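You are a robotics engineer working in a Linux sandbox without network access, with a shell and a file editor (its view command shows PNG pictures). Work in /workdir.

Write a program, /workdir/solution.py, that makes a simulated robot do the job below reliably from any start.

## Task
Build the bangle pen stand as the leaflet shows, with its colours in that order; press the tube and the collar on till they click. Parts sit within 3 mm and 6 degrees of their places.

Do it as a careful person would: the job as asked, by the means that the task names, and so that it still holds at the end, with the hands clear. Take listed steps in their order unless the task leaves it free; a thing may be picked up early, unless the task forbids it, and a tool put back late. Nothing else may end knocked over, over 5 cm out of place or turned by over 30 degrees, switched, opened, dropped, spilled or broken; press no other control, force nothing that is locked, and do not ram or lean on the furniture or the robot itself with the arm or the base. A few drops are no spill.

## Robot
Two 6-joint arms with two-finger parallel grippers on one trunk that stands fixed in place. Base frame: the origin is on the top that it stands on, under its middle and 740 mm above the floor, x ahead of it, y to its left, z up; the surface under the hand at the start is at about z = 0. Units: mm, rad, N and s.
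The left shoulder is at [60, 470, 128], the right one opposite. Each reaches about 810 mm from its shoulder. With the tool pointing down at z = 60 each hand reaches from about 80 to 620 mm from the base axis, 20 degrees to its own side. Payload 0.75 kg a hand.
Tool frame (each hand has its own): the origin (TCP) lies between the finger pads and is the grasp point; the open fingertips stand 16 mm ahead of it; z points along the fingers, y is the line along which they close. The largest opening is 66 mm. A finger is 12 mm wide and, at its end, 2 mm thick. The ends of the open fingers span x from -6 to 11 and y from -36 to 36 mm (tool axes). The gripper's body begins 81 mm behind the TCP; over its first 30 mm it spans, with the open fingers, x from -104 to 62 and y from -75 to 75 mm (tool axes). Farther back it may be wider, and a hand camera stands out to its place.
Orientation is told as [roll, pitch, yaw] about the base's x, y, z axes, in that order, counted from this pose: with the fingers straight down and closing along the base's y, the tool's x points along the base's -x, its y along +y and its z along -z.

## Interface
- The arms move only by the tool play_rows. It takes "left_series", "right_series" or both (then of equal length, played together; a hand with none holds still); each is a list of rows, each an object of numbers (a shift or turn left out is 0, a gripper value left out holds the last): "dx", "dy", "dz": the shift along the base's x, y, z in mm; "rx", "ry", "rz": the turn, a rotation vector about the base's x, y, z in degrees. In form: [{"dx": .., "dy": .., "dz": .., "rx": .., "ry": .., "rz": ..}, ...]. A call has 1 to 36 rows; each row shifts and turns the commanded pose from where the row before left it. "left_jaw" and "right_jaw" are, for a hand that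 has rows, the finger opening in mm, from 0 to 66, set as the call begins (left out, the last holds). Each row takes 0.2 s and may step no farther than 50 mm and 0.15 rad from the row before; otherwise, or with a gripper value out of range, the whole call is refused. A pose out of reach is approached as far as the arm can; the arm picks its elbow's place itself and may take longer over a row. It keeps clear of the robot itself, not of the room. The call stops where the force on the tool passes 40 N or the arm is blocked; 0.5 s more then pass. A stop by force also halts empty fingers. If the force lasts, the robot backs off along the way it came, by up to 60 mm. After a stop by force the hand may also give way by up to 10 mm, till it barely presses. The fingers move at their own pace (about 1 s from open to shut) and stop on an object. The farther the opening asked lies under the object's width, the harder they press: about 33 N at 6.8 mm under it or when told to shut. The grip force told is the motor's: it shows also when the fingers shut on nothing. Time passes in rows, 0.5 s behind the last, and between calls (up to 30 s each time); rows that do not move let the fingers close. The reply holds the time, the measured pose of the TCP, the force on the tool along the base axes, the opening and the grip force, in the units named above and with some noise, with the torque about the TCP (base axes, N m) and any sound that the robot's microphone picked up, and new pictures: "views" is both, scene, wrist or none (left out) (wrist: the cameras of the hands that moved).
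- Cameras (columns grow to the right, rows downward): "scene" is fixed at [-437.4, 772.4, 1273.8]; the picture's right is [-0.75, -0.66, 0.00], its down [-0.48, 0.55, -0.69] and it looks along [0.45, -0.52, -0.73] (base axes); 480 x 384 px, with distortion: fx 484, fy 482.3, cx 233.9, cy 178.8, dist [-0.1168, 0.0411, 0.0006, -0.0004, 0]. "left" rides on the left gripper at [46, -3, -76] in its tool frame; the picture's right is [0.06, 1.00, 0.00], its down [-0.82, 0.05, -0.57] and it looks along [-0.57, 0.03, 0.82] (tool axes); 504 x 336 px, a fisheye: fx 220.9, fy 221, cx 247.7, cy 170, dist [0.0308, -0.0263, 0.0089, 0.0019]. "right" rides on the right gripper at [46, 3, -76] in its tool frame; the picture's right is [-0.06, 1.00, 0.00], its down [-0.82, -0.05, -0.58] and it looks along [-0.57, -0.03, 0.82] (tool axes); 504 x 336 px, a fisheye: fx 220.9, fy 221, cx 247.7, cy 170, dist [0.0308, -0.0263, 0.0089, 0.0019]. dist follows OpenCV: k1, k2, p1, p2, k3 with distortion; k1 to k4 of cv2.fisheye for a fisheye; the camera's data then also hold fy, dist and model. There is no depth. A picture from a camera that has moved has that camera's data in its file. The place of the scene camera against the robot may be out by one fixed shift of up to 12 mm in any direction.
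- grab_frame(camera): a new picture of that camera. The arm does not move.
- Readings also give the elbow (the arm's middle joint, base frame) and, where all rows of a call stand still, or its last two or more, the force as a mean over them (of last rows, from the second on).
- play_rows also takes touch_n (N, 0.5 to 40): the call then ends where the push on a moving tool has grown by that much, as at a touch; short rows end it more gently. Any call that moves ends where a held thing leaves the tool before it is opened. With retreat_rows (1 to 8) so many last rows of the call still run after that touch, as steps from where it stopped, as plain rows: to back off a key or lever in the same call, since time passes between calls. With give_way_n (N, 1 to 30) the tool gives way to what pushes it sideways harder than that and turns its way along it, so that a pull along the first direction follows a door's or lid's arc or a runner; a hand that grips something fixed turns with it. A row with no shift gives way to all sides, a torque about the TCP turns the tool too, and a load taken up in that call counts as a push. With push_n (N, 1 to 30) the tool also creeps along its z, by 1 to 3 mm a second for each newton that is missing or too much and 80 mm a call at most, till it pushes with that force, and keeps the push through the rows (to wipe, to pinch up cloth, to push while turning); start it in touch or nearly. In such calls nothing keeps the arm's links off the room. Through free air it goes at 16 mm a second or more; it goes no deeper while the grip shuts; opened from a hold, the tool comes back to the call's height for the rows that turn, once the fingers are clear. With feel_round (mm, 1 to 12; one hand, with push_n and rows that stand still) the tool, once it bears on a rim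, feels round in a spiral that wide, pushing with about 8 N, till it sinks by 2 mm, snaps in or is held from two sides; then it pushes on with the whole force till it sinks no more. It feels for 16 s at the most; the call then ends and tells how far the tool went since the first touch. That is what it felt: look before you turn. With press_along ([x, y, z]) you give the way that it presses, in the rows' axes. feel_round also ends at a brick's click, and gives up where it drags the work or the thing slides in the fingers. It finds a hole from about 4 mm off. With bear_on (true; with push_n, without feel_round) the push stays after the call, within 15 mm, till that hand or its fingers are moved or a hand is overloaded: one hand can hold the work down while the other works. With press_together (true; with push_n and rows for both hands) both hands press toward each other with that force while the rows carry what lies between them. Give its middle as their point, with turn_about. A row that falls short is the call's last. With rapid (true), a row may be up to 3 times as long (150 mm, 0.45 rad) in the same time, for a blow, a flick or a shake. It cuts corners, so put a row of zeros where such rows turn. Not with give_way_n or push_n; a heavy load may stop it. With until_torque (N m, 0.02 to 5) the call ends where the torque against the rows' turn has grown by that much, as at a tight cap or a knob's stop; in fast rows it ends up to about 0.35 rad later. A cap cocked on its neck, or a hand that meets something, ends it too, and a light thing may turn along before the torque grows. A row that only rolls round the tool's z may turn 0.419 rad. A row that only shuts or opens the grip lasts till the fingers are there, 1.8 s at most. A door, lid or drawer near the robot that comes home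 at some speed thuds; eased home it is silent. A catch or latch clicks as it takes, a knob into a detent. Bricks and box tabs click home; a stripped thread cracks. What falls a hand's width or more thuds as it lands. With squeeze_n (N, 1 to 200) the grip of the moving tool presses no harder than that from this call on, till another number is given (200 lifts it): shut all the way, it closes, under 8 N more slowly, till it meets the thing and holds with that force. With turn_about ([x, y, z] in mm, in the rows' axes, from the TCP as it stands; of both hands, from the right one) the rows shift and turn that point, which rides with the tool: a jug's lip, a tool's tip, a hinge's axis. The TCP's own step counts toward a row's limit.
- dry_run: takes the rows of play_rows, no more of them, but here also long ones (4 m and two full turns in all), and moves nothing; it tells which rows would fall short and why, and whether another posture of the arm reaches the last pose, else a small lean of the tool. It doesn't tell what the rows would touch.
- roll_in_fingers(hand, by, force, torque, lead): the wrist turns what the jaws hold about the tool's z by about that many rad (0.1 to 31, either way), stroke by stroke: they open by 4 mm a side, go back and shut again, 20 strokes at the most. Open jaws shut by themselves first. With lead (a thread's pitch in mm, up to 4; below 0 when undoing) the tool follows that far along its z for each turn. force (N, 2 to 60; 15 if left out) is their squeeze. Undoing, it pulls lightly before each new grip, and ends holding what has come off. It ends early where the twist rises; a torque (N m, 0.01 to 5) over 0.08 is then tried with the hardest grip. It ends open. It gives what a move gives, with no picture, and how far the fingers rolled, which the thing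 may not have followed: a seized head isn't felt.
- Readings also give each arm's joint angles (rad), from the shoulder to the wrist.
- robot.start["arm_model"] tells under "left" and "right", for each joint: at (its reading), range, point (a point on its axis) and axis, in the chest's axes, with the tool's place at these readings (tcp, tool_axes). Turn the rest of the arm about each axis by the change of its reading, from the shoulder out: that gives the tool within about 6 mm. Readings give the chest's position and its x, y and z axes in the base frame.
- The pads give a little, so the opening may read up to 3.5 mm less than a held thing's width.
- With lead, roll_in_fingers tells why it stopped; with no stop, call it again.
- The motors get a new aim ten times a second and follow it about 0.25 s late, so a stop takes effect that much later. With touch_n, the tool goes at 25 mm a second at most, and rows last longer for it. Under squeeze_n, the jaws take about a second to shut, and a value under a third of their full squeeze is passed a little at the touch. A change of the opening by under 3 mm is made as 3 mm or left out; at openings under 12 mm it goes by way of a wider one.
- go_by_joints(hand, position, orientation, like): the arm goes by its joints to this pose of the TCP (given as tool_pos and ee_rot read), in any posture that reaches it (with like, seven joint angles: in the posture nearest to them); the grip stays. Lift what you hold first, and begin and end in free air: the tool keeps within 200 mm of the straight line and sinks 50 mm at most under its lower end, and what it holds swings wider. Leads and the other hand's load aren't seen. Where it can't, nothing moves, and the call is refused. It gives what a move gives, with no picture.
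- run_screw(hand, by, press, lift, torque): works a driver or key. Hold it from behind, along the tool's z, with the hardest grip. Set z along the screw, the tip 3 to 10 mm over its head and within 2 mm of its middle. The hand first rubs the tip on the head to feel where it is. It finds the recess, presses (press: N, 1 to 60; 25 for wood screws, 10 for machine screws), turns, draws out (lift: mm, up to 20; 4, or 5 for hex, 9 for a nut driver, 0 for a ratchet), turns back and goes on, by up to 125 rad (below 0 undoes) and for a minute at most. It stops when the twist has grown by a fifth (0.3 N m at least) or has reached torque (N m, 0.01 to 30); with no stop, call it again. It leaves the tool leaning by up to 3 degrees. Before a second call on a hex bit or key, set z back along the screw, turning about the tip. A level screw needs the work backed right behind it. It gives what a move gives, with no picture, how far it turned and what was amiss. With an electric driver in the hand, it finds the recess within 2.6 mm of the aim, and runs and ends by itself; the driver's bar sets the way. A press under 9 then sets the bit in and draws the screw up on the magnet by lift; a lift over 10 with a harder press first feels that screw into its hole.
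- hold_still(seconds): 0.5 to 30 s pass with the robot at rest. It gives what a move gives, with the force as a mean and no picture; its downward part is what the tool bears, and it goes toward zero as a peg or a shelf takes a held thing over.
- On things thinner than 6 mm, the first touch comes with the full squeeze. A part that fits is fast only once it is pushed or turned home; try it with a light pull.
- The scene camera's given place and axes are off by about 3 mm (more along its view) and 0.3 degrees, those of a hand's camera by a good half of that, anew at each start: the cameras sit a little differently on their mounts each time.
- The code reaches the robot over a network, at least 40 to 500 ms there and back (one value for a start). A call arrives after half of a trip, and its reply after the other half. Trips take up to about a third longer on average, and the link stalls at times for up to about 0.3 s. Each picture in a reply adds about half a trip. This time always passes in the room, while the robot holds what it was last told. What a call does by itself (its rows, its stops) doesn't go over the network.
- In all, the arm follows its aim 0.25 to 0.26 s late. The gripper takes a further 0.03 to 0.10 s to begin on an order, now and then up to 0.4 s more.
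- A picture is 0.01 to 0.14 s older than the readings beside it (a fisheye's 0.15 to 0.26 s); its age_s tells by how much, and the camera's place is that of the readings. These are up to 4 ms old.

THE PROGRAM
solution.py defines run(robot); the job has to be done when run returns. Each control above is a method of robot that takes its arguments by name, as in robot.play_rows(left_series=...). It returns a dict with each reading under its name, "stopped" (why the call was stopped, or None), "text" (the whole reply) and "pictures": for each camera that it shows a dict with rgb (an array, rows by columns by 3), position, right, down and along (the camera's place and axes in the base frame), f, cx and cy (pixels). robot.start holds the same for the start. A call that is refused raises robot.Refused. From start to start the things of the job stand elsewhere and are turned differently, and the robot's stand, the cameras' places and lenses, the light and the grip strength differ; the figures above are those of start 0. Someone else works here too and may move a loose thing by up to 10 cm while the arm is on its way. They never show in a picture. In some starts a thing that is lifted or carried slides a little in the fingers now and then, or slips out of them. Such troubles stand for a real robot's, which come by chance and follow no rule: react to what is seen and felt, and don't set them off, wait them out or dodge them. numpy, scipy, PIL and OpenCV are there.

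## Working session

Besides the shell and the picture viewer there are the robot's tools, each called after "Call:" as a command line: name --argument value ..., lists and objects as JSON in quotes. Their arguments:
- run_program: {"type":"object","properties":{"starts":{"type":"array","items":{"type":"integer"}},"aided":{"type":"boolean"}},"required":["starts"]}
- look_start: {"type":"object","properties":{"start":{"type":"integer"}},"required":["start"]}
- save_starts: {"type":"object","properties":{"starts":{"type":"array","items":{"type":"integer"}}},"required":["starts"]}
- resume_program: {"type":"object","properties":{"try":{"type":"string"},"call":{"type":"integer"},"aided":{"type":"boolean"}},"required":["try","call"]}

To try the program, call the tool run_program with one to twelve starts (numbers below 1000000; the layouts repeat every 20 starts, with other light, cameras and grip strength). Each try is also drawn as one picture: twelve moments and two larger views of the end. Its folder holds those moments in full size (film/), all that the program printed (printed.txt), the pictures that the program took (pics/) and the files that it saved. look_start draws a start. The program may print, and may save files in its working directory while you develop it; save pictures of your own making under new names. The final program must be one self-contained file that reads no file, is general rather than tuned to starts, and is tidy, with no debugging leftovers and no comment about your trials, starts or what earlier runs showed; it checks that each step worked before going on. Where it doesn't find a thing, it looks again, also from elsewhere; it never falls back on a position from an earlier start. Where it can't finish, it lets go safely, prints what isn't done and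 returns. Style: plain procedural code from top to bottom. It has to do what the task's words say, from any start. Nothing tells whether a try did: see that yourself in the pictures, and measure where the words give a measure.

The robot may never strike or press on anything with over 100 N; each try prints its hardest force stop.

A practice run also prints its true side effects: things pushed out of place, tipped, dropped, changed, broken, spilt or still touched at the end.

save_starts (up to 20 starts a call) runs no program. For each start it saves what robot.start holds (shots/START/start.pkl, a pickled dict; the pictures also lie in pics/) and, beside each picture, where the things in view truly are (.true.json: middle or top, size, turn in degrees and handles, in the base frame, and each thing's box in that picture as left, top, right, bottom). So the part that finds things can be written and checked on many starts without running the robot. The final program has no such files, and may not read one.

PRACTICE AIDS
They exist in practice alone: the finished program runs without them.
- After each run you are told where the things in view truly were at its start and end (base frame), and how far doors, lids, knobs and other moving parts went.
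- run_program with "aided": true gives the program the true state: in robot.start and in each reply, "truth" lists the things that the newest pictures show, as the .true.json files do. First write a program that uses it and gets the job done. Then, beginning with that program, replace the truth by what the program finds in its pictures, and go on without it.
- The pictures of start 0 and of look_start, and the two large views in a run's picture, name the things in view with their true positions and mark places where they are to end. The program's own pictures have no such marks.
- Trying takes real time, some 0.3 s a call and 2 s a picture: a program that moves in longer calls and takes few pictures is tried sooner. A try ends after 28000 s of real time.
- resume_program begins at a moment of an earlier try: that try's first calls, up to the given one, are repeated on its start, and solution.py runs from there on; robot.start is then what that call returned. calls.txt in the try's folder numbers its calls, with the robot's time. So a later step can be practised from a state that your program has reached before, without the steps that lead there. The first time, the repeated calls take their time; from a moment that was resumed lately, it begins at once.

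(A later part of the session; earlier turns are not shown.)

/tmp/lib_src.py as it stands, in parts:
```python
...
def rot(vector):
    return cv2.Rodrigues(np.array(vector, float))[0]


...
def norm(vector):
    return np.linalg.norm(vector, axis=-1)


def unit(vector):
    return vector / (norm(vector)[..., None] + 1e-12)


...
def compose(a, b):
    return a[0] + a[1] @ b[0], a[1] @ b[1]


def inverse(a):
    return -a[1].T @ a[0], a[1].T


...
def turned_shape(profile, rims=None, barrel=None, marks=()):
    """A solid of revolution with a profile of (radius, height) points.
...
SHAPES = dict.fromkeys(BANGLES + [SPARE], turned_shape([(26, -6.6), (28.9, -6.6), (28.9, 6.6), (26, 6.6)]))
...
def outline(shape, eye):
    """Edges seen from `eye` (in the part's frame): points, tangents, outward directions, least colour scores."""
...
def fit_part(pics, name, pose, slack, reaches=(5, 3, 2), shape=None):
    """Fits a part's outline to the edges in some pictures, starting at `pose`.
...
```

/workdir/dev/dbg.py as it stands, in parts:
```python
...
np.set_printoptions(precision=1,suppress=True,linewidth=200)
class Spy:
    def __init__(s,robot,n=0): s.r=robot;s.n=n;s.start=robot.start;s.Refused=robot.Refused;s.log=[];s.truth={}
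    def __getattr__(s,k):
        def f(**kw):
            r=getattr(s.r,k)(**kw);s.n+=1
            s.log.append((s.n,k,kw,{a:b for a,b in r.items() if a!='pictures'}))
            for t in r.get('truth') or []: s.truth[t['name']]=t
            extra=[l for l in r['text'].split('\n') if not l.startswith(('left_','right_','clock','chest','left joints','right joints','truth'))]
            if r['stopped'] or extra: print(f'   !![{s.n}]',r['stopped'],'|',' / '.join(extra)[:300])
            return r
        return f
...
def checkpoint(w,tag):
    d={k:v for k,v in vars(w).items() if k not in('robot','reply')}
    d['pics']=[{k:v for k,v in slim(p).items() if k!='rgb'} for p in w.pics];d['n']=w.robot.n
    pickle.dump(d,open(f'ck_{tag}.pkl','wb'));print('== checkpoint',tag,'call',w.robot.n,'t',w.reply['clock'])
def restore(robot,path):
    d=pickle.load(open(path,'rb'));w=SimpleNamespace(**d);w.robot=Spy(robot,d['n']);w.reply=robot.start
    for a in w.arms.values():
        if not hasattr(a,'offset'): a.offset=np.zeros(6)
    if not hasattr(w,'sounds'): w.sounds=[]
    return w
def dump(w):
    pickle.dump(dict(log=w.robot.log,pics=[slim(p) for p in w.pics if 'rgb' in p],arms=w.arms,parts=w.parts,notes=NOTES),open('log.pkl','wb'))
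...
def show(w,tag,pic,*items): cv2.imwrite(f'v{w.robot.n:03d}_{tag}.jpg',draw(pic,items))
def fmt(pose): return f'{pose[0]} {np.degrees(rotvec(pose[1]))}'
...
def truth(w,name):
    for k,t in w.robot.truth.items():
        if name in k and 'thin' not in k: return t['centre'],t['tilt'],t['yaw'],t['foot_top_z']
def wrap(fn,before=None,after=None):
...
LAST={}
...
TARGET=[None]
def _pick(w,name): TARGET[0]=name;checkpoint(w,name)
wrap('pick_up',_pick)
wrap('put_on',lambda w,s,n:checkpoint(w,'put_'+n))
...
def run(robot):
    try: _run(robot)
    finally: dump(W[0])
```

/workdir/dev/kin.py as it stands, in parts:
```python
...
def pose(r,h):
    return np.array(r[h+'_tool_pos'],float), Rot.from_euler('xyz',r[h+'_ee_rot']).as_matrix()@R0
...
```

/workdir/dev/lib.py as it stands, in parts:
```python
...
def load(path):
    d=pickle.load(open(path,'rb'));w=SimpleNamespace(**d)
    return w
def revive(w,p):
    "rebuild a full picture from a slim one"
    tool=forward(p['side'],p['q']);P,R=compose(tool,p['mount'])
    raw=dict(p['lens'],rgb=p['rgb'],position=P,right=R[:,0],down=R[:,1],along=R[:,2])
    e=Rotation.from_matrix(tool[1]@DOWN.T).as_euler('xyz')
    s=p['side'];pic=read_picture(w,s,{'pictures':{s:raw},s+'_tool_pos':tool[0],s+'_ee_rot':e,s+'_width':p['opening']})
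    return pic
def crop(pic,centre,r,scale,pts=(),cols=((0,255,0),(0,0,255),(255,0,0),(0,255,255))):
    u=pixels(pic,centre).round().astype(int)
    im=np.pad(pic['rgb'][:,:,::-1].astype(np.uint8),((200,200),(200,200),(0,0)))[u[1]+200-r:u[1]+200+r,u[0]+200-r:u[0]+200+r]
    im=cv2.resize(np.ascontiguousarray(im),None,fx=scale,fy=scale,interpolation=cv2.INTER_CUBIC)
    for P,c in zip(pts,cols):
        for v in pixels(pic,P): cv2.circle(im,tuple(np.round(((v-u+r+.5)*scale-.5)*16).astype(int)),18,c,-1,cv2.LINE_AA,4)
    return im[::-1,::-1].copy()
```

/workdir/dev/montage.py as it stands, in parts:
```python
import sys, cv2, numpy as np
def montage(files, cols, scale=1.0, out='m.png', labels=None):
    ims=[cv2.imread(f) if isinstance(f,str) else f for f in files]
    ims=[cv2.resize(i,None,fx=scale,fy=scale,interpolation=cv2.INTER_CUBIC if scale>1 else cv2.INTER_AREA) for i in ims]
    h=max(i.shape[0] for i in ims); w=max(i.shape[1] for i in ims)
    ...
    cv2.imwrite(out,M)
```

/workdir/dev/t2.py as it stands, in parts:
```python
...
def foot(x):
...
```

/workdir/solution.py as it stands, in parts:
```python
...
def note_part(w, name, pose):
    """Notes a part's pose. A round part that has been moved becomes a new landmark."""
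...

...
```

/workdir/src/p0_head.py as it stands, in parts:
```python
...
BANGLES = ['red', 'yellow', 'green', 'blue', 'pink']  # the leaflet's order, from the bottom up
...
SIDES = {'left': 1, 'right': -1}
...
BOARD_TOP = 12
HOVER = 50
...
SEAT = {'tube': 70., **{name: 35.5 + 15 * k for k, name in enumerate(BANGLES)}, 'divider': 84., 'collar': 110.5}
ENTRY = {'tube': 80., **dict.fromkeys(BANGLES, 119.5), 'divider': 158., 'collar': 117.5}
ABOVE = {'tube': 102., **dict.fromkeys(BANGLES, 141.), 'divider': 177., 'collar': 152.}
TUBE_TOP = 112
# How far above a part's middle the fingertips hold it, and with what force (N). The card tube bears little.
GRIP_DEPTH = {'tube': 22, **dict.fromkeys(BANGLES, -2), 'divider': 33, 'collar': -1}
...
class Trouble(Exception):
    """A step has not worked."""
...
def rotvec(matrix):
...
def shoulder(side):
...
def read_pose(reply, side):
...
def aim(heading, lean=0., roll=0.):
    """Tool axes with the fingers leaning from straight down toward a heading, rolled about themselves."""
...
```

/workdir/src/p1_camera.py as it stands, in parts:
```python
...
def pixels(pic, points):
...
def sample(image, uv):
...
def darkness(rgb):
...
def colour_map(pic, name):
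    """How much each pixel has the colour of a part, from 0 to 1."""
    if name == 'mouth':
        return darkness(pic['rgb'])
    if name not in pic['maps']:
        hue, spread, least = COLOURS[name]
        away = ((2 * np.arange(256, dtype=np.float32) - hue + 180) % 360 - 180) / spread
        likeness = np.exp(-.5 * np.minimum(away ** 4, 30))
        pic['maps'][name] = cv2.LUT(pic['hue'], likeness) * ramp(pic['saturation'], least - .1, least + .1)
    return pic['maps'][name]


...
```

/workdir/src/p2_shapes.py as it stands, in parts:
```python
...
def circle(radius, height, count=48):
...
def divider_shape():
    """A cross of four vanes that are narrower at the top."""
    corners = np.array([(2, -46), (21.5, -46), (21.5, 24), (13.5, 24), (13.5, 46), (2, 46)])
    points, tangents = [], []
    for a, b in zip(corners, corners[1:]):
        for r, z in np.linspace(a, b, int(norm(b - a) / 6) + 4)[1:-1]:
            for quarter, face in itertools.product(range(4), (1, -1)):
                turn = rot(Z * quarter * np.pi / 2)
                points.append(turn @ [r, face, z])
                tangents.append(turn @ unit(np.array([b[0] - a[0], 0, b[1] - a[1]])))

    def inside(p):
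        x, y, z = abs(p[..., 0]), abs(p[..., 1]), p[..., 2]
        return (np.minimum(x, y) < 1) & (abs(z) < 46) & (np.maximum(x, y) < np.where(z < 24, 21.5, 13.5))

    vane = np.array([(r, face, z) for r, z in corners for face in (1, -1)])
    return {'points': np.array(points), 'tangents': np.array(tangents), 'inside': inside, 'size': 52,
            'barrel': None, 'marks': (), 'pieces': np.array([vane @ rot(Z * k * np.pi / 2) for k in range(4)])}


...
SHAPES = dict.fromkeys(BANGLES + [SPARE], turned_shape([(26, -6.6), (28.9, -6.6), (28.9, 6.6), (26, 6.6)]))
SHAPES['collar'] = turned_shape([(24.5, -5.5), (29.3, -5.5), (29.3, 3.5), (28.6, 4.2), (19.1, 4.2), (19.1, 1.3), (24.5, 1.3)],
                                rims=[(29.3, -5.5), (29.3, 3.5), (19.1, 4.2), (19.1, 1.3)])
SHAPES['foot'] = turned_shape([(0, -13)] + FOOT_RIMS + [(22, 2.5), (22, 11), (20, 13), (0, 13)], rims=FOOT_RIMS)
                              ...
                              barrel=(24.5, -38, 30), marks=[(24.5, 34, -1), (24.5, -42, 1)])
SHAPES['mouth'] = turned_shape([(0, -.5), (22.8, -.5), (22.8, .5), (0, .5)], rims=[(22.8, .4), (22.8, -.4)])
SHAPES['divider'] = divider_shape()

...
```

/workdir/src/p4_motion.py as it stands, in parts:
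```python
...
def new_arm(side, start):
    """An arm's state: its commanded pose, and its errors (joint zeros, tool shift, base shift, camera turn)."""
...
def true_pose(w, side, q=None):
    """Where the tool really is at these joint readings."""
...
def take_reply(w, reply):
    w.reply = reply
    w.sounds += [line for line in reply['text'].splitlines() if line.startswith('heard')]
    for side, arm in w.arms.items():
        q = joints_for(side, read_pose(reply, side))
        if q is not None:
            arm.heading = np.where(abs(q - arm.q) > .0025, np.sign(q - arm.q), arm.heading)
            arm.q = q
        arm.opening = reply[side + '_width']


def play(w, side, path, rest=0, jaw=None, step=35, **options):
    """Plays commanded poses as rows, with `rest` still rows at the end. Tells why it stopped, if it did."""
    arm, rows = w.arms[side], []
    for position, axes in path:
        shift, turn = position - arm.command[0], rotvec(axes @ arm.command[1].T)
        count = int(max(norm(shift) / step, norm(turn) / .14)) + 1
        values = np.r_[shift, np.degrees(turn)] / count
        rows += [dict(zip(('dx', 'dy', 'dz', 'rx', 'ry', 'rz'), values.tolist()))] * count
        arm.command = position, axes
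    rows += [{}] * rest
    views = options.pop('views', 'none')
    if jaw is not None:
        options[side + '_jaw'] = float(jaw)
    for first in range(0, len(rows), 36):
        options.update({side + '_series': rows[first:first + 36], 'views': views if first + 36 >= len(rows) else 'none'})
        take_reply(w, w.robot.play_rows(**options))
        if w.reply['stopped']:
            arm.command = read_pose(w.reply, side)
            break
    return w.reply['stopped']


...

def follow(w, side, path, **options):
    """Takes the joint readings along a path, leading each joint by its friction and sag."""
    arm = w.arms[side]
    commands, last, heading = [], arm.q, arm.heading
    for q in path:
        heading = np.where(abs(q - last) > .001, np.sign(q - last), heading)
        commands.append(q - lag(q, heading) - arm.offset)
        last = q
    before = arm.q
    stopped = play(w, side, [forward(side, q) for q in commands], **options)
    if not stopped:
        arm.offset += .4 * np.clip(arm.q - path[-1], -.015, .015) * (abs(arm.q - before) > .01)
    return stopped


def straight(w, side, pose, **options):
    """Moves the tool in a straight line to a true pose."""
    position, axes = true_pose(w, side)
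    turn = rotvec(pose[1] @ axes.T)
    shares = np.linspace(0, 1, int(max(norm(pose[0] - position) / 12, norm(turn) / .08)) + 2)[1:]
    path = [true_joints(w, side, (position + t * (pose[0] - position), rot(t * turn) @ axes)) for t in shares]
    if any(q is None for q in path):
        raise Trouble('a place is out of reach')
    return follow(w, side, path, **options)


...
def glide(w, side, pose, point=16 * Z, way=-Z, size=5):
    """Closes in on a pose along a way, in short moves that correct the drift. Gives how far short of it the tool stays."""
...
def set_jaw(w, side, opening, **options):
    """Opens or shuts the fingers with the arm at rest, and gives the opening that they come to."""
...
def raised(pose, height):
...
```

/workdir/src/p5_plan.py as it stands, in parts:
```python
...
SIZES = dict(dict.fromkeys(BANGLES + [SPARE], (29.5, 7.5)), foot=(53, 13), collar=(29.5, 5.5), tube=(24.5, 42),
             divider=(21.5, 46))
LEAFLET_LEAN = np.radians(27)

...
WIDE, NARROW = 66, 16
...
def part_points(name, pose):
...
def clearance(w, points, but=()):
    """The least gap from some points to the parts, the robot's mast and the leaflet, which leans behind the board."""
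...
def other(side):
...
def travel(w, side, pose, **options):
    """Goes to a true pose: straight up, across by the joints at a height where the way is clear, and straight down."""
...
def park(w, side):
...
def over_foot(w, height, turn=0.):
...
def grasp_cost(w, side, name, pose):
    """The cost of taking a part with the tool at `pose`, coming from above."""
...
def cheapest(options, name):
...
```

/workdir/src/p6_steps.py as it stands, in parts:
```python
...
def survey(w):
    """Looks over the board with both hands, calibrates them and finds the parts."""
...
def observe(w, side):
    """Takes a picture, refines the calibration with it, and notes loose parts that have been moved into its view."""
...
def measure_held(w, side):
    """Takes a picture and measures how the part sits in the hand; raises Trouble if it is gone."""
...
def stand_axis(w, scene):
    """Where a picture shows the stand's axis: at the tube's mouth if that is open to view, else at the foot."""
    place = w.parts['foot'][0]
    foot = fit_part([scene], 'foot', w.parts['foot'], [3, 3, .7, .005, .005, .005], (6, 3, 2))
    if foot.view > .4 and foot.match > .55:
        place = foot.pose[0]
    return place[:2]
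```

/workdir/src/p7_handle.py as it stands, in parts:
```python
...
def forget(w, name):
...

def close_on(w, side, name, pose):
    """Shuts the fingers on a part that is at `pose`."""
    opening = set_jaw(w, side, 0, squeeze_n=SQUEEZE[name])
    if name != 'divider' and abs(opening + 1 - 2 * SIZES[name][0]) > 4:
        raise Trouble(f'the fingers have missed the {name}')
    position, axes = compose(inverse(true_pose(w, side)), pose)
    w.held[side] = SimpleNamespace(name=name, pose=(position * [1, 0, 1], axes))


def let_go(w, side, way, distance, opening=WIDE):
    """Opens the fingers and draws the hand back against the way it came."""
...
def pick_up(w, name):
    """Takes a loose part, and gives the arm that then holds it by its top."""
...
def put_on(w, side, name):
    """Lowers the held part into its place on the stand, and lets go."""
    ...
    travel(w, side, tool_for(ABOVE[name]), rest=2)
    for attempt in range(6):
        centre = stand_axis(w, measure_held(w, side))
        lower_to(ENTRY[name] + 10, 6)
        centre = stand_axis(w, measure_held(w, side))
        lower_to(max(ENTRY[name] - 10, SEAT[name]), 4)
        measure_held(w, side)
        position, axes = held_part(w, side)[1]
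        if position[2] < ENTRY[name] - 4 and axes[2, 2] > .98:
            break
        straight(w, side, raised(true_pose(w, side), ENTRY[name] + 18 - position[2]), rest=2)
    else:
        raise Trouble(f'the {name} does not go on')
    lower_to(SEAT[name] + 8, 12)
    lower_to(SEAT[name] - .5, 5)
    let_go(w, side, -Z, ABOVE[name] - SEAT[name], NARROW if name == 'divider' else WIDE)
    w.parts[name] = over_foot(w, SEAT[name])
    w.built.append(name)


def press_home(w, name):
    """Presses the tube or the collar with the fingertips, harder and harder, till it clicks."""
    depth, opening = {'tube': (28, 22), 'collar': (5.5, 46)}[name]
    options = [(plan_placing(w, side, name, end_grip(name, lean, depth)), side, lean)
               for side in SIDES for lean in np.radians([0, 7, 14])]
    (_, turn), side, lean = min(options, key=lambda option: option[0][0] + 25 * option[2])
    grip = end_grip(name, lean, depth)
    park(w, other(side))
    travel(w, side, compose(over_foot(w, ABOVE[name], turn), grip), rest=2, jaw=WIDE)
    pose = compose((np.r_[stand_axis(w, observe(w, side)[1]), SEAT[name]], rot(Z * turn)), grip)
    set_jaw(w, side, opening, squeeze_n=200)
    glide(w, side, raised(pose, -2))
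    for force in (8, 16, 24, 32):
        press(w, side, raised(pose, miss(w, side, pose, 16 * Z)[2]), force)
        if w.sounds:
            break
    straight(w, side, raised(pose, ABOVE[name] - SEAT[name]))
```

View /workdir/m.png

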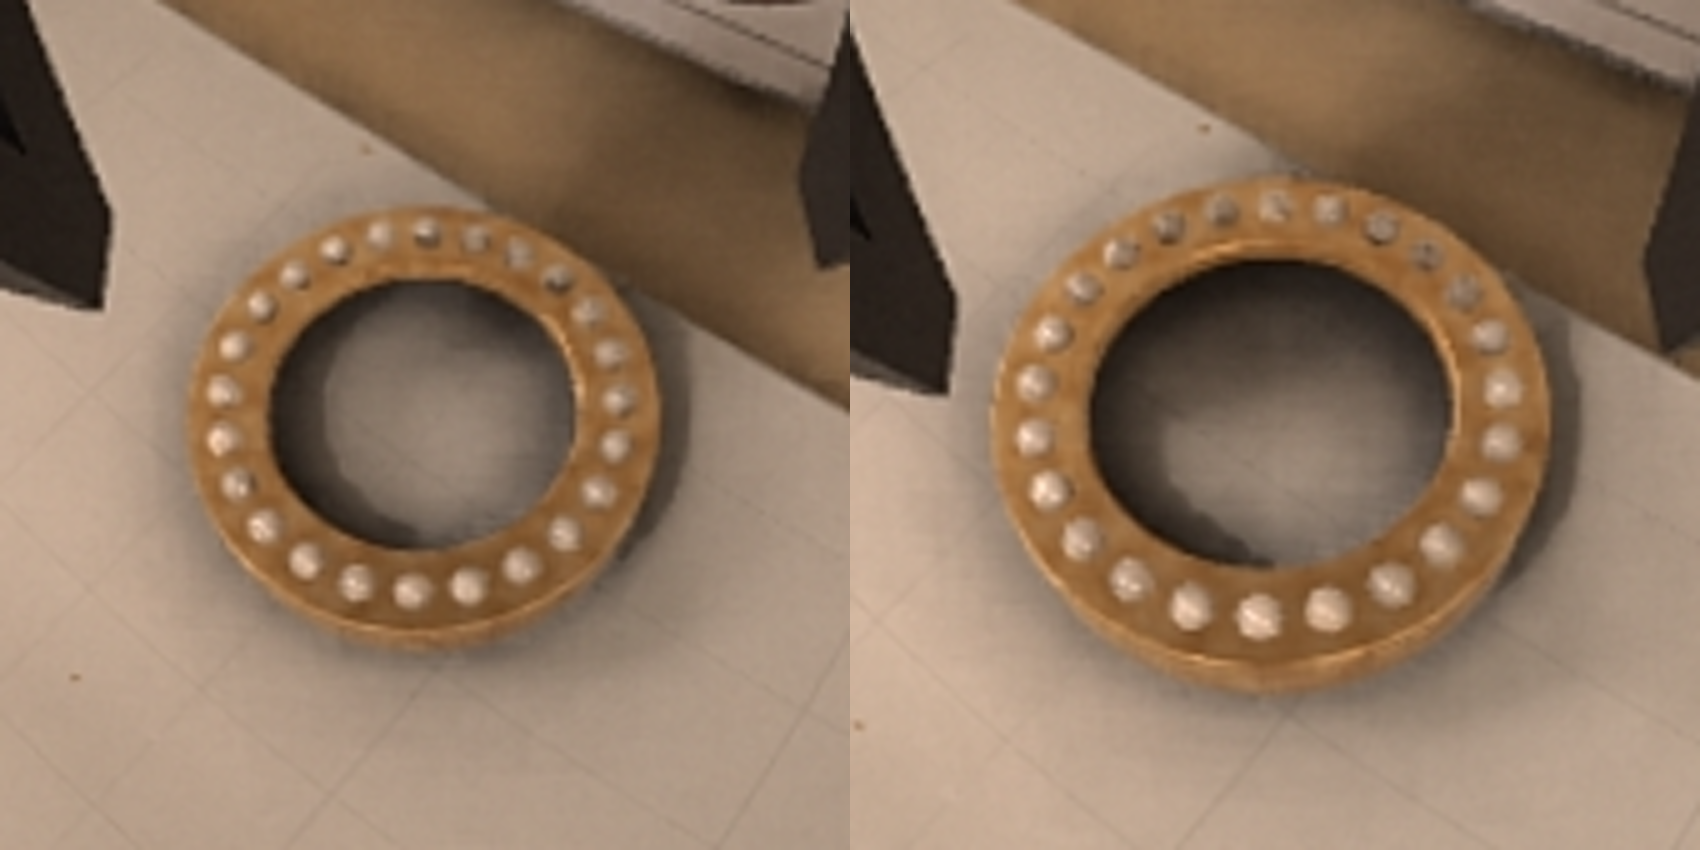

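```bash
cd /workdir && python3 - <<'E'
import json,glob
f=glob.glob('shots/0/pics/*scene*.true.json')[0]
d=json.load(open(f))
for t in (d if isinstance(d,list) else d.get('things',d)):
    print({k:v for k,v in t.items() if k!='box'})
E
cat > dev/c3.py <<'E'
from lib import *
w=load(glob.glob('/workdir/runs/018*/log.pkl')[0])
pics=[revive(w,p) for p in w.pics]
def mk(R,zb,zt,r,zi,zl): 
    return turned_shape([(24.5, zb), (R, zb), (R, zt), (r, zi), (r, zl), (24.5, zl)],rims=[(R, zb), (R, zt), (r, zi), (r, zl)])
notes={n[2]-58:n for n in w.notes}
print(list(notes))
for par in [(29.3,-5.5,3.5,19.1,4.2,1.3),(30,-5.5,3.5,19.5,3.5,1.5),(30,-5.5,4.5,19.5,4.5,1.5),(30,-5.5,5.5,19.5,5.5,1.5),(29.5,-5.5,5.5,19.5,5.5,2.5),(29.3,-3.5,5.5,19.1,5.5,3),(30,-4.5,3.5,19.7,3.5,1.5),(30,-5.5,4,19.8,4,1.5)]:
    sh=mk(*par);out=[]
    for i in (6,7):
        f=fit_part([pics[i]],'collar',(np.array([447.4,-117,18.5]),np.eye(3)),[6,6,6,.005,.005,.005],(6,3,2),shape=sh);out.append(f'{f.pose[0]} {f.match:.2f}')
    for i in (10,11,14):
        n=notes[i+1] if 0 else [n for n in w.notes if n[2]==i+59][0]
        f=fit_part([pics[i]],'collar',n[5],[6,6,6,.05,.05,.005],(6,3,2),shape=sh);out.append(f'{f.pose[0]} {f.match:.2f} T{n[6][0][2]}')
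    print(par,*out,sep=' | ')
E
cd dev && python3 c3.py
```

```text
{'name': 'red silk bangle', 'centre': [323.0, 157.0, 20.0], 'size': [59.0, 59.0, 15.0], 'yaw': -19.0, 'tilt': 0, 'foot_top_z': [12.0, 27.0]}
{'name': 'yellow silk bangle', 'centre': [174.0, -173.0, 14.0], 'size': [59.0, 59.0, 15.0], 'yaw': -24.0, 'tilt': 12, 'foot_top_z': [-2.0, 29.0]}
{'name': 'green silk bangle', 'centre': [438.0, -20.0, 20.0], 'size': [59.0, 59.0, 15.0], 'yaw': 14.0, 'tilt': 0, 'foot_top_z': [12.0, 27.0]}
{'name': 'blue silk bangle', 'centre': [177.0, 63.0, 14.0], 'size': [59.0, 59.0, 15.0], 'yaw': 64.0, 'tilt': 13, 'foot_top_z': [-2.0, 30.0]}
{'name': 'pink silk bangle', 'centre': [280.0, -223.0, 20.0], 'size': [59.0, 59.0, 15.0], 'yaw': -168.0, 'tilt': 0, 'foot_top_z': [12.0, 27.0]}
{'name': 'card divider', 'centre': [433.0, 65.0, 58.0], 'size': [43.0, 43.0, 92.0], 'yaw': -107.0, 'tilt': 0, 'foot_top_z': [12.0, 104.0]}
{'name': 'card tube', 'centre': [424.0, 165.0, 37.0], 'size': [49.0, 49.0, 84.0], 'yaw': 155.0, 'tilt': 90, 'foot_top_z': [12.0, 61.0]}
{'name': 'pearl collar', 'centre': [447.0, -120.0, 18.0], 'size': [59.0, 59.0, 11.0], 'yaw': 36.0, 'tilt': 0, 'foot_top_z': [12.0, 23.0]}
{'name': 'purple silk bangle', 'centre': [413.0, 240.0, 20.0], 'size': [59.0, 59.0, 15.0], 'yaw': -90.0, 'tilt': 0, 'foot_top_z': [12.0, 27.0]}
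{'name': 'round foot', 'centre': [303.0, 40.0, 25.0], 'size': [100.0, 100.0, 26.0], 'yaw': -90.0, 'tilt': 0, 'foot_top_z': [12.0, 38.0]}
{'name': 'cream work board', 'centre': [343.0, 40.0, 10.0], 'size': [560.0, 280.0, 20.0], 'yaw': -90.0, 'tilt': 0, 'foot_top_z': [0.0, 20.0]}
{'name': 'pen stand leaflet', 'centre': [621.0, 24.0, 133.0], 'size': [420.0, 193.0, 265.0], 'yaw': -86.0, 'tilt': 0, 'foot_top_z': [0.0, 265.0]}
[3, 4, 5, 6, 9, 10, 11, 12, 13, 14, 15, 16, 17, 18]
(29.3, -5.5, 3.5, 19.1, 4.2, 1.3) | [ 447.64 -116.74   19.62] 0.88 | [ 447.32 -116.97   19.8 ] 0.86 | [302.58  44.5  128.46] 0.81 T126.0 | [303.72  44.92 113.67] 0.77 T111.0 | [303.97  45.26 113.55] 0.80 T111.0
(30, -5.5, 3.5, 19.5, 3.5, 1.5) | [ 448.73 -115.73   16.42] 0.85 | [ 448.34 -116.05   17.33] 0.89 | [303.13  45.83 126.72] 0.79 T126.0 | [304.19  46.17 112.12] 0.75 T111.0 | [304.45  46.51 112.07] 0.76 T111.0
(30, -5.5, 4.5, 19.5, 4.5, 1.5) | [ 448.72 -115.79   15.99] 0.89 | [ 448.33 -116.1    16.88] 0.84 | [303.07  45.7  126.22] 0.82 T126.0 | [304.21  46.26 111.26] 0.79 T111.0 | [304.5   46.61 111.21] 0.83 T111.0
(30, -5.5, 5.5, 19.5, 5.5, 1.5) | [ 448.68 -115.9    15.64] 0.85 | [ 448.3  -116.18   16.47] 0.83 | [303.19  45.78 125.21] 0.72 T126.0 | [304.31  46.46 110.18] 0.78 T111.0 | [304.57  46.83 110.15] 0.80 T111.0
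(29.5, -5.5, 5.5, 19.5, 5.5, 2.5) | [ 448.34 -116.16   16.2 ] 0.88 | [ 448.04 -116.45   16.81] 0.84 | [302.95  45.31 125.82] 0.86 T126.0 | [304.08  45.83 111.03] 0.84 T111.0 | [304.35  46.23 110.89] 0.85 T111.0
(29.3, -3.5, 5.5, 19.1, 5.5, 3) | [ 447.77 -116.64   17.58] 0.90 | [ 447.35 -116.95   18.  ] 0.87 | [302.58  44.47 126.83] 0.83 T126.0 | [303.7   44.94 111.84] 0.72 T111.0 | [303.95  45.17 111.84] 0.75 T111.0
(30, -4.5, 3.5, 19.7, 3.5, 1.5) | [ 448.98 -115.53   15.79] 0.88 | [ 448.46 -115.94   17.  ] 0.84 | [303.21  46.04 126.36] 0.70 T126.0 | [304.23  46.22 111.95] 0.67 T111.0 | [304.47  46.51 112.  ] 0.67 T111.0
(30, -5.5, 4, 19.8, 4, 1.5) | [ 449.04 -115.49   15.29] 0.89 | [ 448.62 -115.85   16.46] 0.88 | [303.19  46.02 126.09] 0.80 T126.0 | [304.32  46.58 111.15] 0.79 T111.0 | [304.63  46.92 111.14] 0.83 T111.0
```

```bash
cd /workdir && cat > dev/c4.py <<'E'
from lib import *
w=load(glob.glob('/workdir/runs/018*/log.pkl')[0])
pics=[revive(w,p) for p in w.pics]
ims=[]
for i in (1,3,5):
    p=pics[i]
    if i==1: P=(np.array([434.,68.7,57.6]),rot(Z*np.radians(-107)));P=fit_part([p],'divider',P,[4,4,2,.02,.02,.2],(6,3,2)).pose
    else: P=[n for n in w.notes if n[2]==i+59][0][5]
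    pts=outline(SHAPES['divider'],compose(inverse(P),p['pose'])[0])[0]@P[1].T+P[0]
    ims.append(crop(p,P[0]+25*Z,80,4,[pts]))
    print(P[0])
cv2.imwrite('/workdir/m.png',np.hstack(ims))
E
cd dev && python3 c4.py
```

```text
[434.16  68.75  57.03]
[304.52  42.75 175.03]
[302.85  42.34 147.13]
```

View /workdir/m.png

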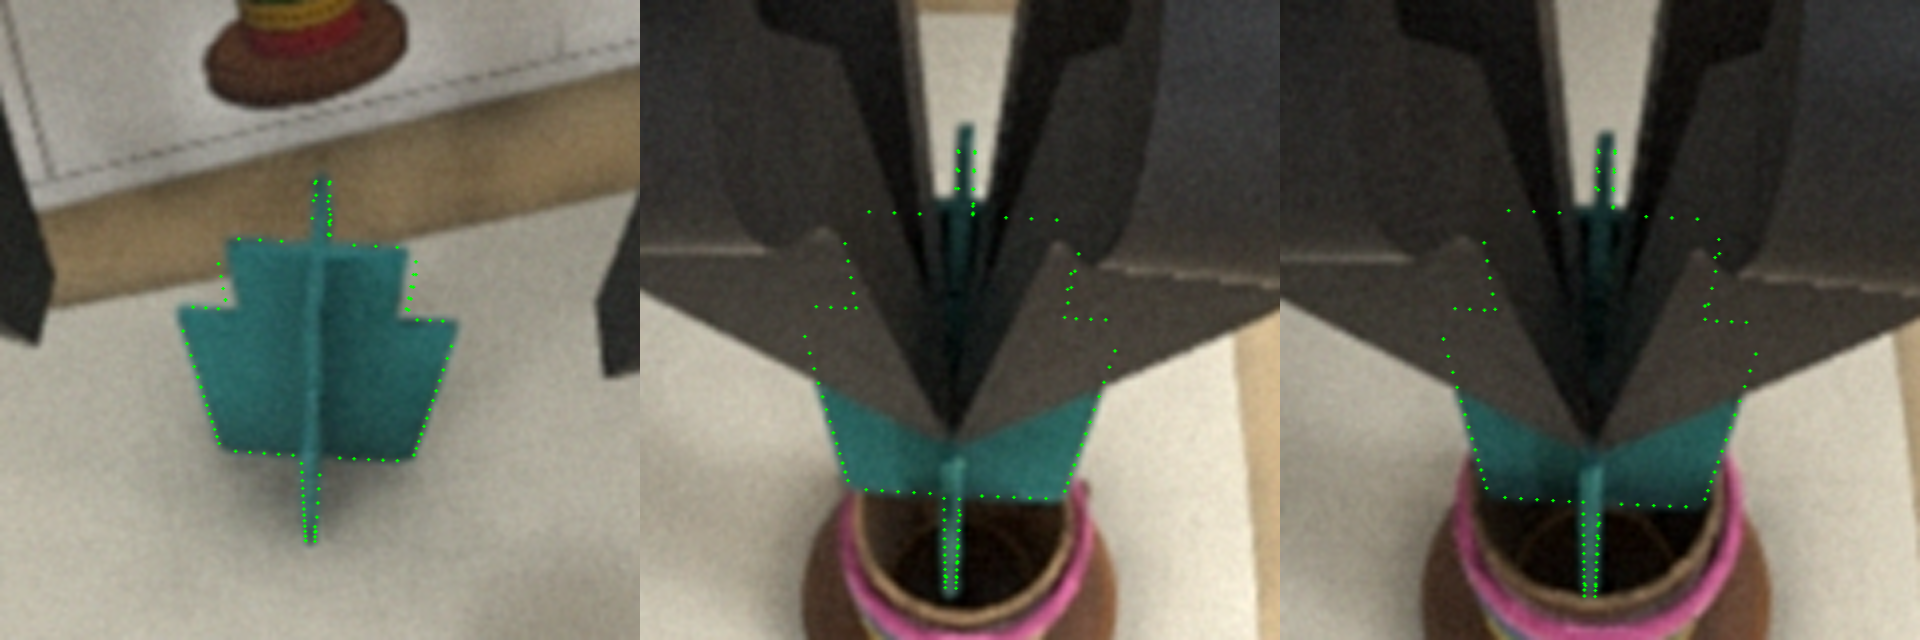

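```bash
cd /workdir && cat > dev/c5.py <<'E'
from lib import *
w=load(glob.glob('/workdir/runs/018*/log.pkl')[0])
pics=[revive(w,p) for p in w.pics]
def mk(R,r,zs,t):
    corners = np.array([(2, -46), (R, -46), (R, zs), (r, zs), (r, 46), (2, 46)])
    points, tangents = [], []
    for a, b in zip(corners, corners[1:]):
        for rr, z in np.linspace(a, b, int(norm(b - a) / 6) + 4)[1:-1]:
            for quarter, face in itertools.product(range(4), (1, -1)):
                turn = rot(Z * quarter * np.pi / 2)
                points.append(turn @ [rr, face*t, z])
                tangents.append(turn @ unit(np.array([b[0] - a[0], 0, b[1] - a[1]])))
    def inside(p):
        x, y, z = abs(p[..., 0]), abs(p[..., 1]), p[..., 2]
        return (np.minimum(x, y) < t) & (abs(z) < 46) & (np.maximum(x, y) < np.where(z < zs, R, r))
    return {'points': np.array(points), 'tangents': np.array(tangents), 'inside': inside, 'size': 52,'barrel': None, 'marks': ()}
np.set_printoptions(precision=1)
for par in [(21.5,13.5,24,1),(21.5,12,24,1),(21.3,12,24,1),(21.1,12,24,1),(21.5,12,24,.8),(21.5,12,24,1.2),(21.3,12,23,1),(21.3,12,25,1),(21.3,11.7,24,1)]:
    sh=mk(*par);out=[]
    for i in (0,1):
        P=(np.array([434.,68.7,57.6]),rot(Z*np.radians(-107)))
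        f=fit_part([pics[i]],'divider',P,[6,6,6,.01,.01,.2],(6,3,2,2),shape=sh);out.append(f'{f.pose[0]} {f.match:.2f}')
    for i in (2,3,4,5):
        n=[n for n in w.notes if n[2]==i+59][0]
        f=fit_part([pics[i]],'divider',n[5],[6,6,6,.02,.02,.02],(6,3,2,2),shape=sh);out.append(f'{f.pose[0]} {f.match:.2f} T{n[6][0][2]}')
    print(par,*out,sep=' | ')
E
cd dev && python3 c5.py
```

```text
(21.5, 13.5, 24, 1) | [434.1  68.6  56.7] 0.77 | [434.2  68.8  57. ] 0.83 | [431.5  68.3 106.5] 0.90 T107.0 | [304.6  42.8 174.4] 1.00 T179.0 | [303.4  43.7 167.4] 0.98 T170.0 | [302.9  42.3 146.3] 0.84 T150.0
(21.5, 12, 24, 1) | [434.1  68.6  57. ] 0.91 | [434.4  68.7  56.4] 0.97 | [431.5  68.3 106.5] 0.90 T107.0 | [304.6  42.8 174.4] 1.00 T179.0 | [303.4  43.7 167.4] 0.98 T170.0 | [302.9  42.3 146.3] 0.84 T150.0
(21.3, 12, 24, 1) | [433.6  68.7  58.4] 0.91 | [433.9  68.8  57.6] 0.96 | [431.   68.4 107.7] 0.89 T107.0 | [304.7  43.4 176.2] 1.00 T179.0 | [303.3  44.1 168.7] 1.00 T170.0 | [302.9  42.9 148.1] 0.84 T150.0
(21.1, 12, 24, 1) | [433.2  68.8  59.5] 0.91 | [433.5  68.9  58.5] 0.95 | [430.5  68.5 109. ] 0.91 T107.0 | [304.6  44.  177.5] 1.00 T179.0 | [303.3  44.8 170.2] 1.00 T170.0 | [302.8  43.4 149.2] 0.84 T150.0
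(21.5, 12, 24, 0.8) | [434.4  68.5  56.2] 0.90 | [434.4  68.7  56.6] 0.95 | [431.6  68.4 106. ] 0.87 T107.0 | [304.8  43.2 175. ] 1.00 T179.0 | [303.5  43.5 166.4] 1.00 T170.0 | [303.1  42.6 146.9] 0.76 T150.0
(21.5, 12, 24, 1.2) | [433.9  68.6  57.4] 0.91 | [434.   68.7  57.3] 0.96 | [431.2  68.3 107.2] 0.90 T107.0 | [304.6  43.2 174.9] 1.00 T179.0 | [303.3  43.9 167.9] 1.00 T170.0 | [302.8  42.8 147.1] 0.81 T150.0
(21.3, 12, 23, 1) | [433.8  68.6  57.8] 0.91 | [434.   68.8  57.5] 0.93 | [431.1  68.4 107.7] 0.91 T107.0 | [304.6  43.5 176.1] 1.00 T179.0 | [303.4  44.2 168.7] 0.98 T170.0 | [302.9  42.8 148. ] 0.84 T150.0
(21.3, 12, 25, 1) | [433.4  68.7  58.7] 0.91 | [433.6  68.9  57.9] 0.96 | [431.   68.4 107.8] 0.90 T107.0 | [304.7  43.4 176. ] 1.00 T179.0 | [303.3  44.2 168.6] 0.98 T170.0 | [302.9  42.8 148.1] 0.84 T150.0
(21.3, 11.7, 24, 1) | [433.4  68.7  58.8] 0.91 | [433.7  68.8  57.9] 0.96 | [431.   68.4 107.7] 0.89 T107.0 | [304.7  43.4 176.2] 1.00 T179.0 | [303.3  44.1 168.7] 1.00 T170.0 | [302.9  42.9 148.1] 0.84 T150.0
```

```bash
cd /workdir && python3 - <<'E'
import re
def sub(f,a,b,n=1):
    s=open(f).read();assert s.count(a)>=1,(f,a);open(f,'w').write(s.replace(a,b) if n==0 else s.replace(a,b,n))
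sub('src/p2_shapes.py',"corners = np.array([(2, -46), (21.5, -46), (21.5, 24), (13.5, 24), (13.5, 46), (2, 46)])","corners = np.array([(2, -46), (21.2, -46), (21.2, 24), (12, 24), (12, 46), (2, 46)])")
sub('src/p2_shapes.py',"np.where(z < 24, 21.5, 13.5)","np.where(z < 24, 21.2, 12)")
sub('src/p2_shapes.py',"""SHAPES['collar'] = turned_shape([(24.5, -5.5), (29.3, -5.5), (29.3, 3.5), (28.6, 4.2), (19.1, 4.2), (19.1, 1.3), (24.5, 1.3)],
                                rims=[(29.3, -5.5), (29.3, 3.5), (19.1, 4.2), (19.1, 1.3)])""",
"""COLLAR_RIMS = [(29.4, -5), (29.4, 5.3), (19.3, 5.3), (19.3, 2.4)]
SHAPES['collar'] = turned_shape(COLLAR_RIMS + [(24.5, 2.4), (24.5, -5)], rims=COLLAR_RIMS)""")
sub('src/p2_shapes.py',"SHAPES['mouth'] = turned_shape([(0, -.5), (22.8, -.5), (22.8, .5), (0, .5)], rims=[(22.8, .4), (22.8, -.4)])\n","")
sub('src/p1_camera.py',"""    if name == 'mouth':
        return darkness(pic['rgb'])
""","")
sub('src/p0_head.py',"TUBE_TOP = 112\n","")
sub('src/p4_motion.py',"""        if w.reply['stopped']:
            arm.command = read_pose(w.reply, side)
            break
""","""        if w.reply['stopped'] or 'out of reach' in w.reply['text']:
            arm.command = read_pose(w.reply, side)
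            break
""")
sub('src/p4_motion.py',"""    w.sounds += [line for line in reply['text'].splitlines() if line.startswith('heard')]
""","""    w.clicked |= any(line.startswith('heard') and ('snap' in line or 'click' in line) for line in reply['text'].splitlines())
""")
sub('src/p4_motion.py',"""    if not stopped:
        arm.offset += .4 * np.clip(arm.q - path[-1], -.015, .015) * (abs(arm.q - before) > .01)
    return stopped
""","""    if stopped:
        raise Trouble(f'the {side} arm was stopped: {stopped}')
    arm.offset += .4 * np.clip(arm.q - path[-1], -.015, .015) * (abs(arm.q - before) > .01)
""")
sub('src/p4_motion.py',"    return follow(w, side, path, **options)","    follow(w, side, path, **options)")
sub('src/p5_plan.py',"    return follow(w, side, path, **options)","    follow(w, side, path, **options)")
sub('src/p6_steps.py','''"""Where a picture shows the stand's axis: at the tube's mouth if that is open to view, else at the foot."""''','''"""Where a picture shows the middle of the foot, which has some play between its pegs."""''')
E
cat >> src/p5_plan.py <<'E'


def plan_setting_down(w, side):
    """A free place on the board for the held part."""
    held = w.held[side]
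    options = []
    for dx, dy, turn in itertools.product(range(-60, 141, 40), range(-240, 241, 40), np.radians(np.arange(0, 360, 30))):
        axes = rot(Z * turn) @ held.resting
        height = BOARD_TOP + (SIZES[held.name][1] if abs(axes[2, 2]) > .7 else LYING[held.name])
        part = over_foot(w, height)[0] + [dx, dy, 0], axes
        gap = clearance(w, np.vstack([part[0], part_points(held.name, part)]))
        if gap > 15:
            options.append((grasp_cost(w, side, held.name, compose(part, inverse(held.pose))) + max(60 - gap, 0) / 3, part))
    return cheapest(options, held.name)[0]
E
python3 - <<'E'
def sub(f,a,b,n=1):
    s=open(f).read();assert s.count(a)>=1,(f,a);open(f,'w').write(s.replace(a,b,n))
f='/workdir/src/p5_plan.py'
sub(f,"LEAFLET_LEAN = ","LYING = dict(dict.fromkeys(BANGLES + ['collar'], 29.5), tube=24.5, divider=15.5)  # height of the axis of a part on its side\nLEAFLET_LEAN = ")
f='/workdir/src/p7_handle.py'
sub(f,"""def close_on(w, side, name, pose):
    \"\"\"Shuts the fingers on a part that is at `pose`.\"\"\"""","""def close_on(w, side, name, pose, resting=np.eye(3)):
    \"\"\"Shuts the fingers on a part that is at `pose`; `resting` is how it may be set down with this grip.\"\"\"""")
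sub(f,"pose=(position * [1, 0, 1], axes))","pose=(position * [1, 0, 1], axes), resting=resting)")
sub(f,"            close_on(w, side, name, pose)\n","            close_on(w, side, name, pose, np.eye(3) if upright else pose[1])\n")
sub(f,"        if position[2] < ENTRY[name] - 4 and axes[2, 2] > .98:","        if w.clicked or (position[2] < ENTRY[name] - 3.5 and axes[2, 2] > .98):")
sub(f,"""    w.parts[name] = over_foot(w, SEAT[name])
    w.built.append(name)
""","")
sub(f,"        if w.sounds:","        if w.clicked:")
open(f,'a').write('''

def set_down(w, side):
    """Puts the held part on a free place of the board."""
    held = w.held[side]
    part = plan_setting_down(w, side)
    pose = compose(part, inverse(held.pose))
    travel(w, side, raised(pose, 25), rest=2)
    glide(w, side, pose)
    let_go(w, side, -Z, HOVER, NARROW if held.name == 'divider' else WIDE)
    note_part(w, held.name, part)


def free_hands(w):
    """After a mishap: sets down what a hand still holds, opens the fingers and lifts them clear."""
    for side in sorted(SIDES, key=lambda side: side in w.held):
        try:
            if side in w.held:
                measure_held(w, side)
                straight(w, side, raised(true_pose(w, side), max(200 - true_pose(w, side)[0][2], 0)))
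                set_down(w, side)
        except Trouble:
            w.held.pop(side, None)
        if w.arms[side].opening < WIDE - 3 or true_pose(w, side)[0][2] < 150:
            set_jaw(w, side, WIDE)
            straight(w, side, raised(true_pose(w, side), max(160 - true_pose(w, side)[0][2], 0)))
''')
E
cat > src/p8_run.py <<'E'


# ---------------------------------------------------------------- the job

def view_stand(w, side):
    """A picture of the stand from aslant."""
    toward = unit((w.parts['foot'][0] - shoulder(side)) * [1, 1, 0])
    pose = over_foot(w, 160)[0] - 70 * toward, aim(np.arctan2(toward[1], toward[0]), .1)
    park(w, other(side))
    travel(w, side, pose, rest=2, jaw=WIDE)
    return observe(w, side)


def is_in_place(w, side, name):
    """Looks whether a part sits in its place on the stand."""
    pic, scene = view_stand(w, side)
    seat = np.r_[stand_axis(w, scene), SEAT[name]], np.eye(3)
    if name in BANGLES:
        wall = np.vstack([circle(29, height)[0] for height in (-4, 0, 4)])
        near = wall[wall @ unit((pic['pose'][0] - seat[0]) * [1, 1, 0]) > 12]
        return sample(colour_map(pic, name), pixels(pic, near + seat[0])[None]).mean() > .5
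    fit = fit_part([pic], name, seat, [2, 2, 5, .05, .05, .1], (6, 3, 2))
    return fit.match > .25 and norm(fit.pose[0] - seat[0]) < 4.5 and norm(rotvec(fit.pose[1])) < .1


def add_part(w, name):
    """Gets a part into its place, and begins afresh when that goes wrong."""
    w.clicked = False
    for _ in range(6):
        side = 'left' if w.parts['foot'][0][1] > 0 else 'right'
        try:
            side = pick_up(w, name)
            put_on(w, side, name)
        except Trouble as trouble:
            print(f'{name}: {trouble}')
            free_hands(w)
        if is_in_place(w, side, name):
            forget(w, name)
            w.parts[name] = over_foot(w, SEAT[name])
            w.built.append(name)
            break
    else:
        raise Trouble(f'the {name} is not in its place')
    for _ in range(3):
        if name in ('tube', 'collar') and not w.clicked:
            press_home(w, name)
    if name in ('tube', 'collar') and not w.clicked:
        raise Trouble(f'the {name} has not clicked')


def run(robot):
    w = SimpleNamespace(robot=robot, reply=robot.start, arms={side: new_arm(side, robot.start) for side in SIDES},
                        pics=[], marks=[], mark_of={}, parts={}, held={}, built=['foot'], clicked=False)
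    todo = ['tube'] + BANGLES + ['divider', 'collar']
    try:
        survey(w)
        while todo:
            add_part(w, todo[0])
            todo.pop(0)
    except (Trouble, robot.Refused) as trouble:
        print(f'Stopped: {trouble}. Not done: {", ".join(todo)}.')
        free_hands(w)
    for side in SIDES:
        park(w, side)
E
python3 - <<'E'
def sub(f,a,b,n=1):
    s=open(f).read();assert s.count(a)>=1,(f,a);open(f,'w').write(s.replace(a,b,n))
f='/workdir/dev/dbg.py'
sub(f,"class Spy:","""import builtins
def print(*a,**k):
    with open('log.txt','a') as f: builtins.print(*a,**k,file=f)
    s=' '.join(map(str,a))
    if not s.startswith((' ','==','{')) or s.startswith(('   !!','   XX','   MOVED','  SEARCH')): builtins.print(s[:170])
class Spy:""")
sub(f,"    if not hasattr(w,'sounds'): w.sounds=[]\n","")
sub(f,"def _pick(w,name): TARGET[0]=name;checkpoint(w,name)\nwrap('pick_up',_pick)","def _pick(w,name): TARGET[0]=name;checkpoint(w,name)\nwrap('add_part',_pick)")
sub(f,"W=[]","""def _inplace(r,w,side,name):
    f=LAST.get(name);foot=np.r_[w.parts['foot'][0][:2],0];pic=w.pics[-1]
    if name in BANGLES:
        out=[]
        for dz in (-15,-7,0,7,15):
            wall = np.vstack([circle(29, height)[0] for height in (-4, 0, 4)]);seat=foot+Z*(SEAT[name]+dz)
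            near = wall[wall @ unit((pic['pose'][0] - seat) * [1, 1, 0]) > 12]
            out.append(round(float(sample(colour_map(pic, name), pixels(pic, near + seat)[None]).mean()),2))
        print(f'  [{w.robot.n}] inplace',name,r,out,truth(w,name) or '',truth(w,'foot') or '');show(w,'check_'+name,pic,(name,over_foot(w,SEAT[name])))
    else:
        print(f'  [{w.robot.n}] inplace',name,r,fmt((f.pose[0]-foot,f.pose[1])),'m%.2f v%.2f'%(f.match,f.view),truth(w,name) or '',truth(w,'foot') or '');show(w,'check_'+name,pic,(name,f.pose))
    if not r: print('NOT IN PLACE',name,w.robot.n)
wrap('is_in_place',None,_inplace)
wrap('stand_axis',lambda w,s:[LAST.pop(k) for k in list(LAST) if k not in [h.name for h in w.held.values()]])
W=[]""")
sub(f,"    finally: dump(W[0])","    finally: dump(W[0]);print('END calls',W[0].robot.n,'t',W[0].reply['clock'],'built',len(W[0].built))")
E
cat > dev/res.sh <<'E'
#!/bin/bash
# res.sh RUN TAG : builds solution.py that continues from a checkpoint (TAG = part name)
cd /workdir
R=$(ls -d runs/$1* | head -1)
cat src/p*.py dev/dbg.py > solution.py
cat >> solution.py <<F
def run(robot):
    w=restore(robot,'/workdir/$R/ck_$2.pkl')
    try:
        for name in ['tube']+BANGLES+['divider','collar']:
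            if name not in w.built:
                add_part(w,name)
                if '$3'=='one': break
        for side in SIDES: park(w,side)
    finally: dump(w);print('END calls',w.robot.n,'t',w.reply['clock'],'built',len(w.built))
F
grep "checkpoint $2 " $R/log.txt; echo $R
E
cat src/p*.py dev/dbg.py > solution.py && python3 -c "import solution"
```

```text
(no output)
```

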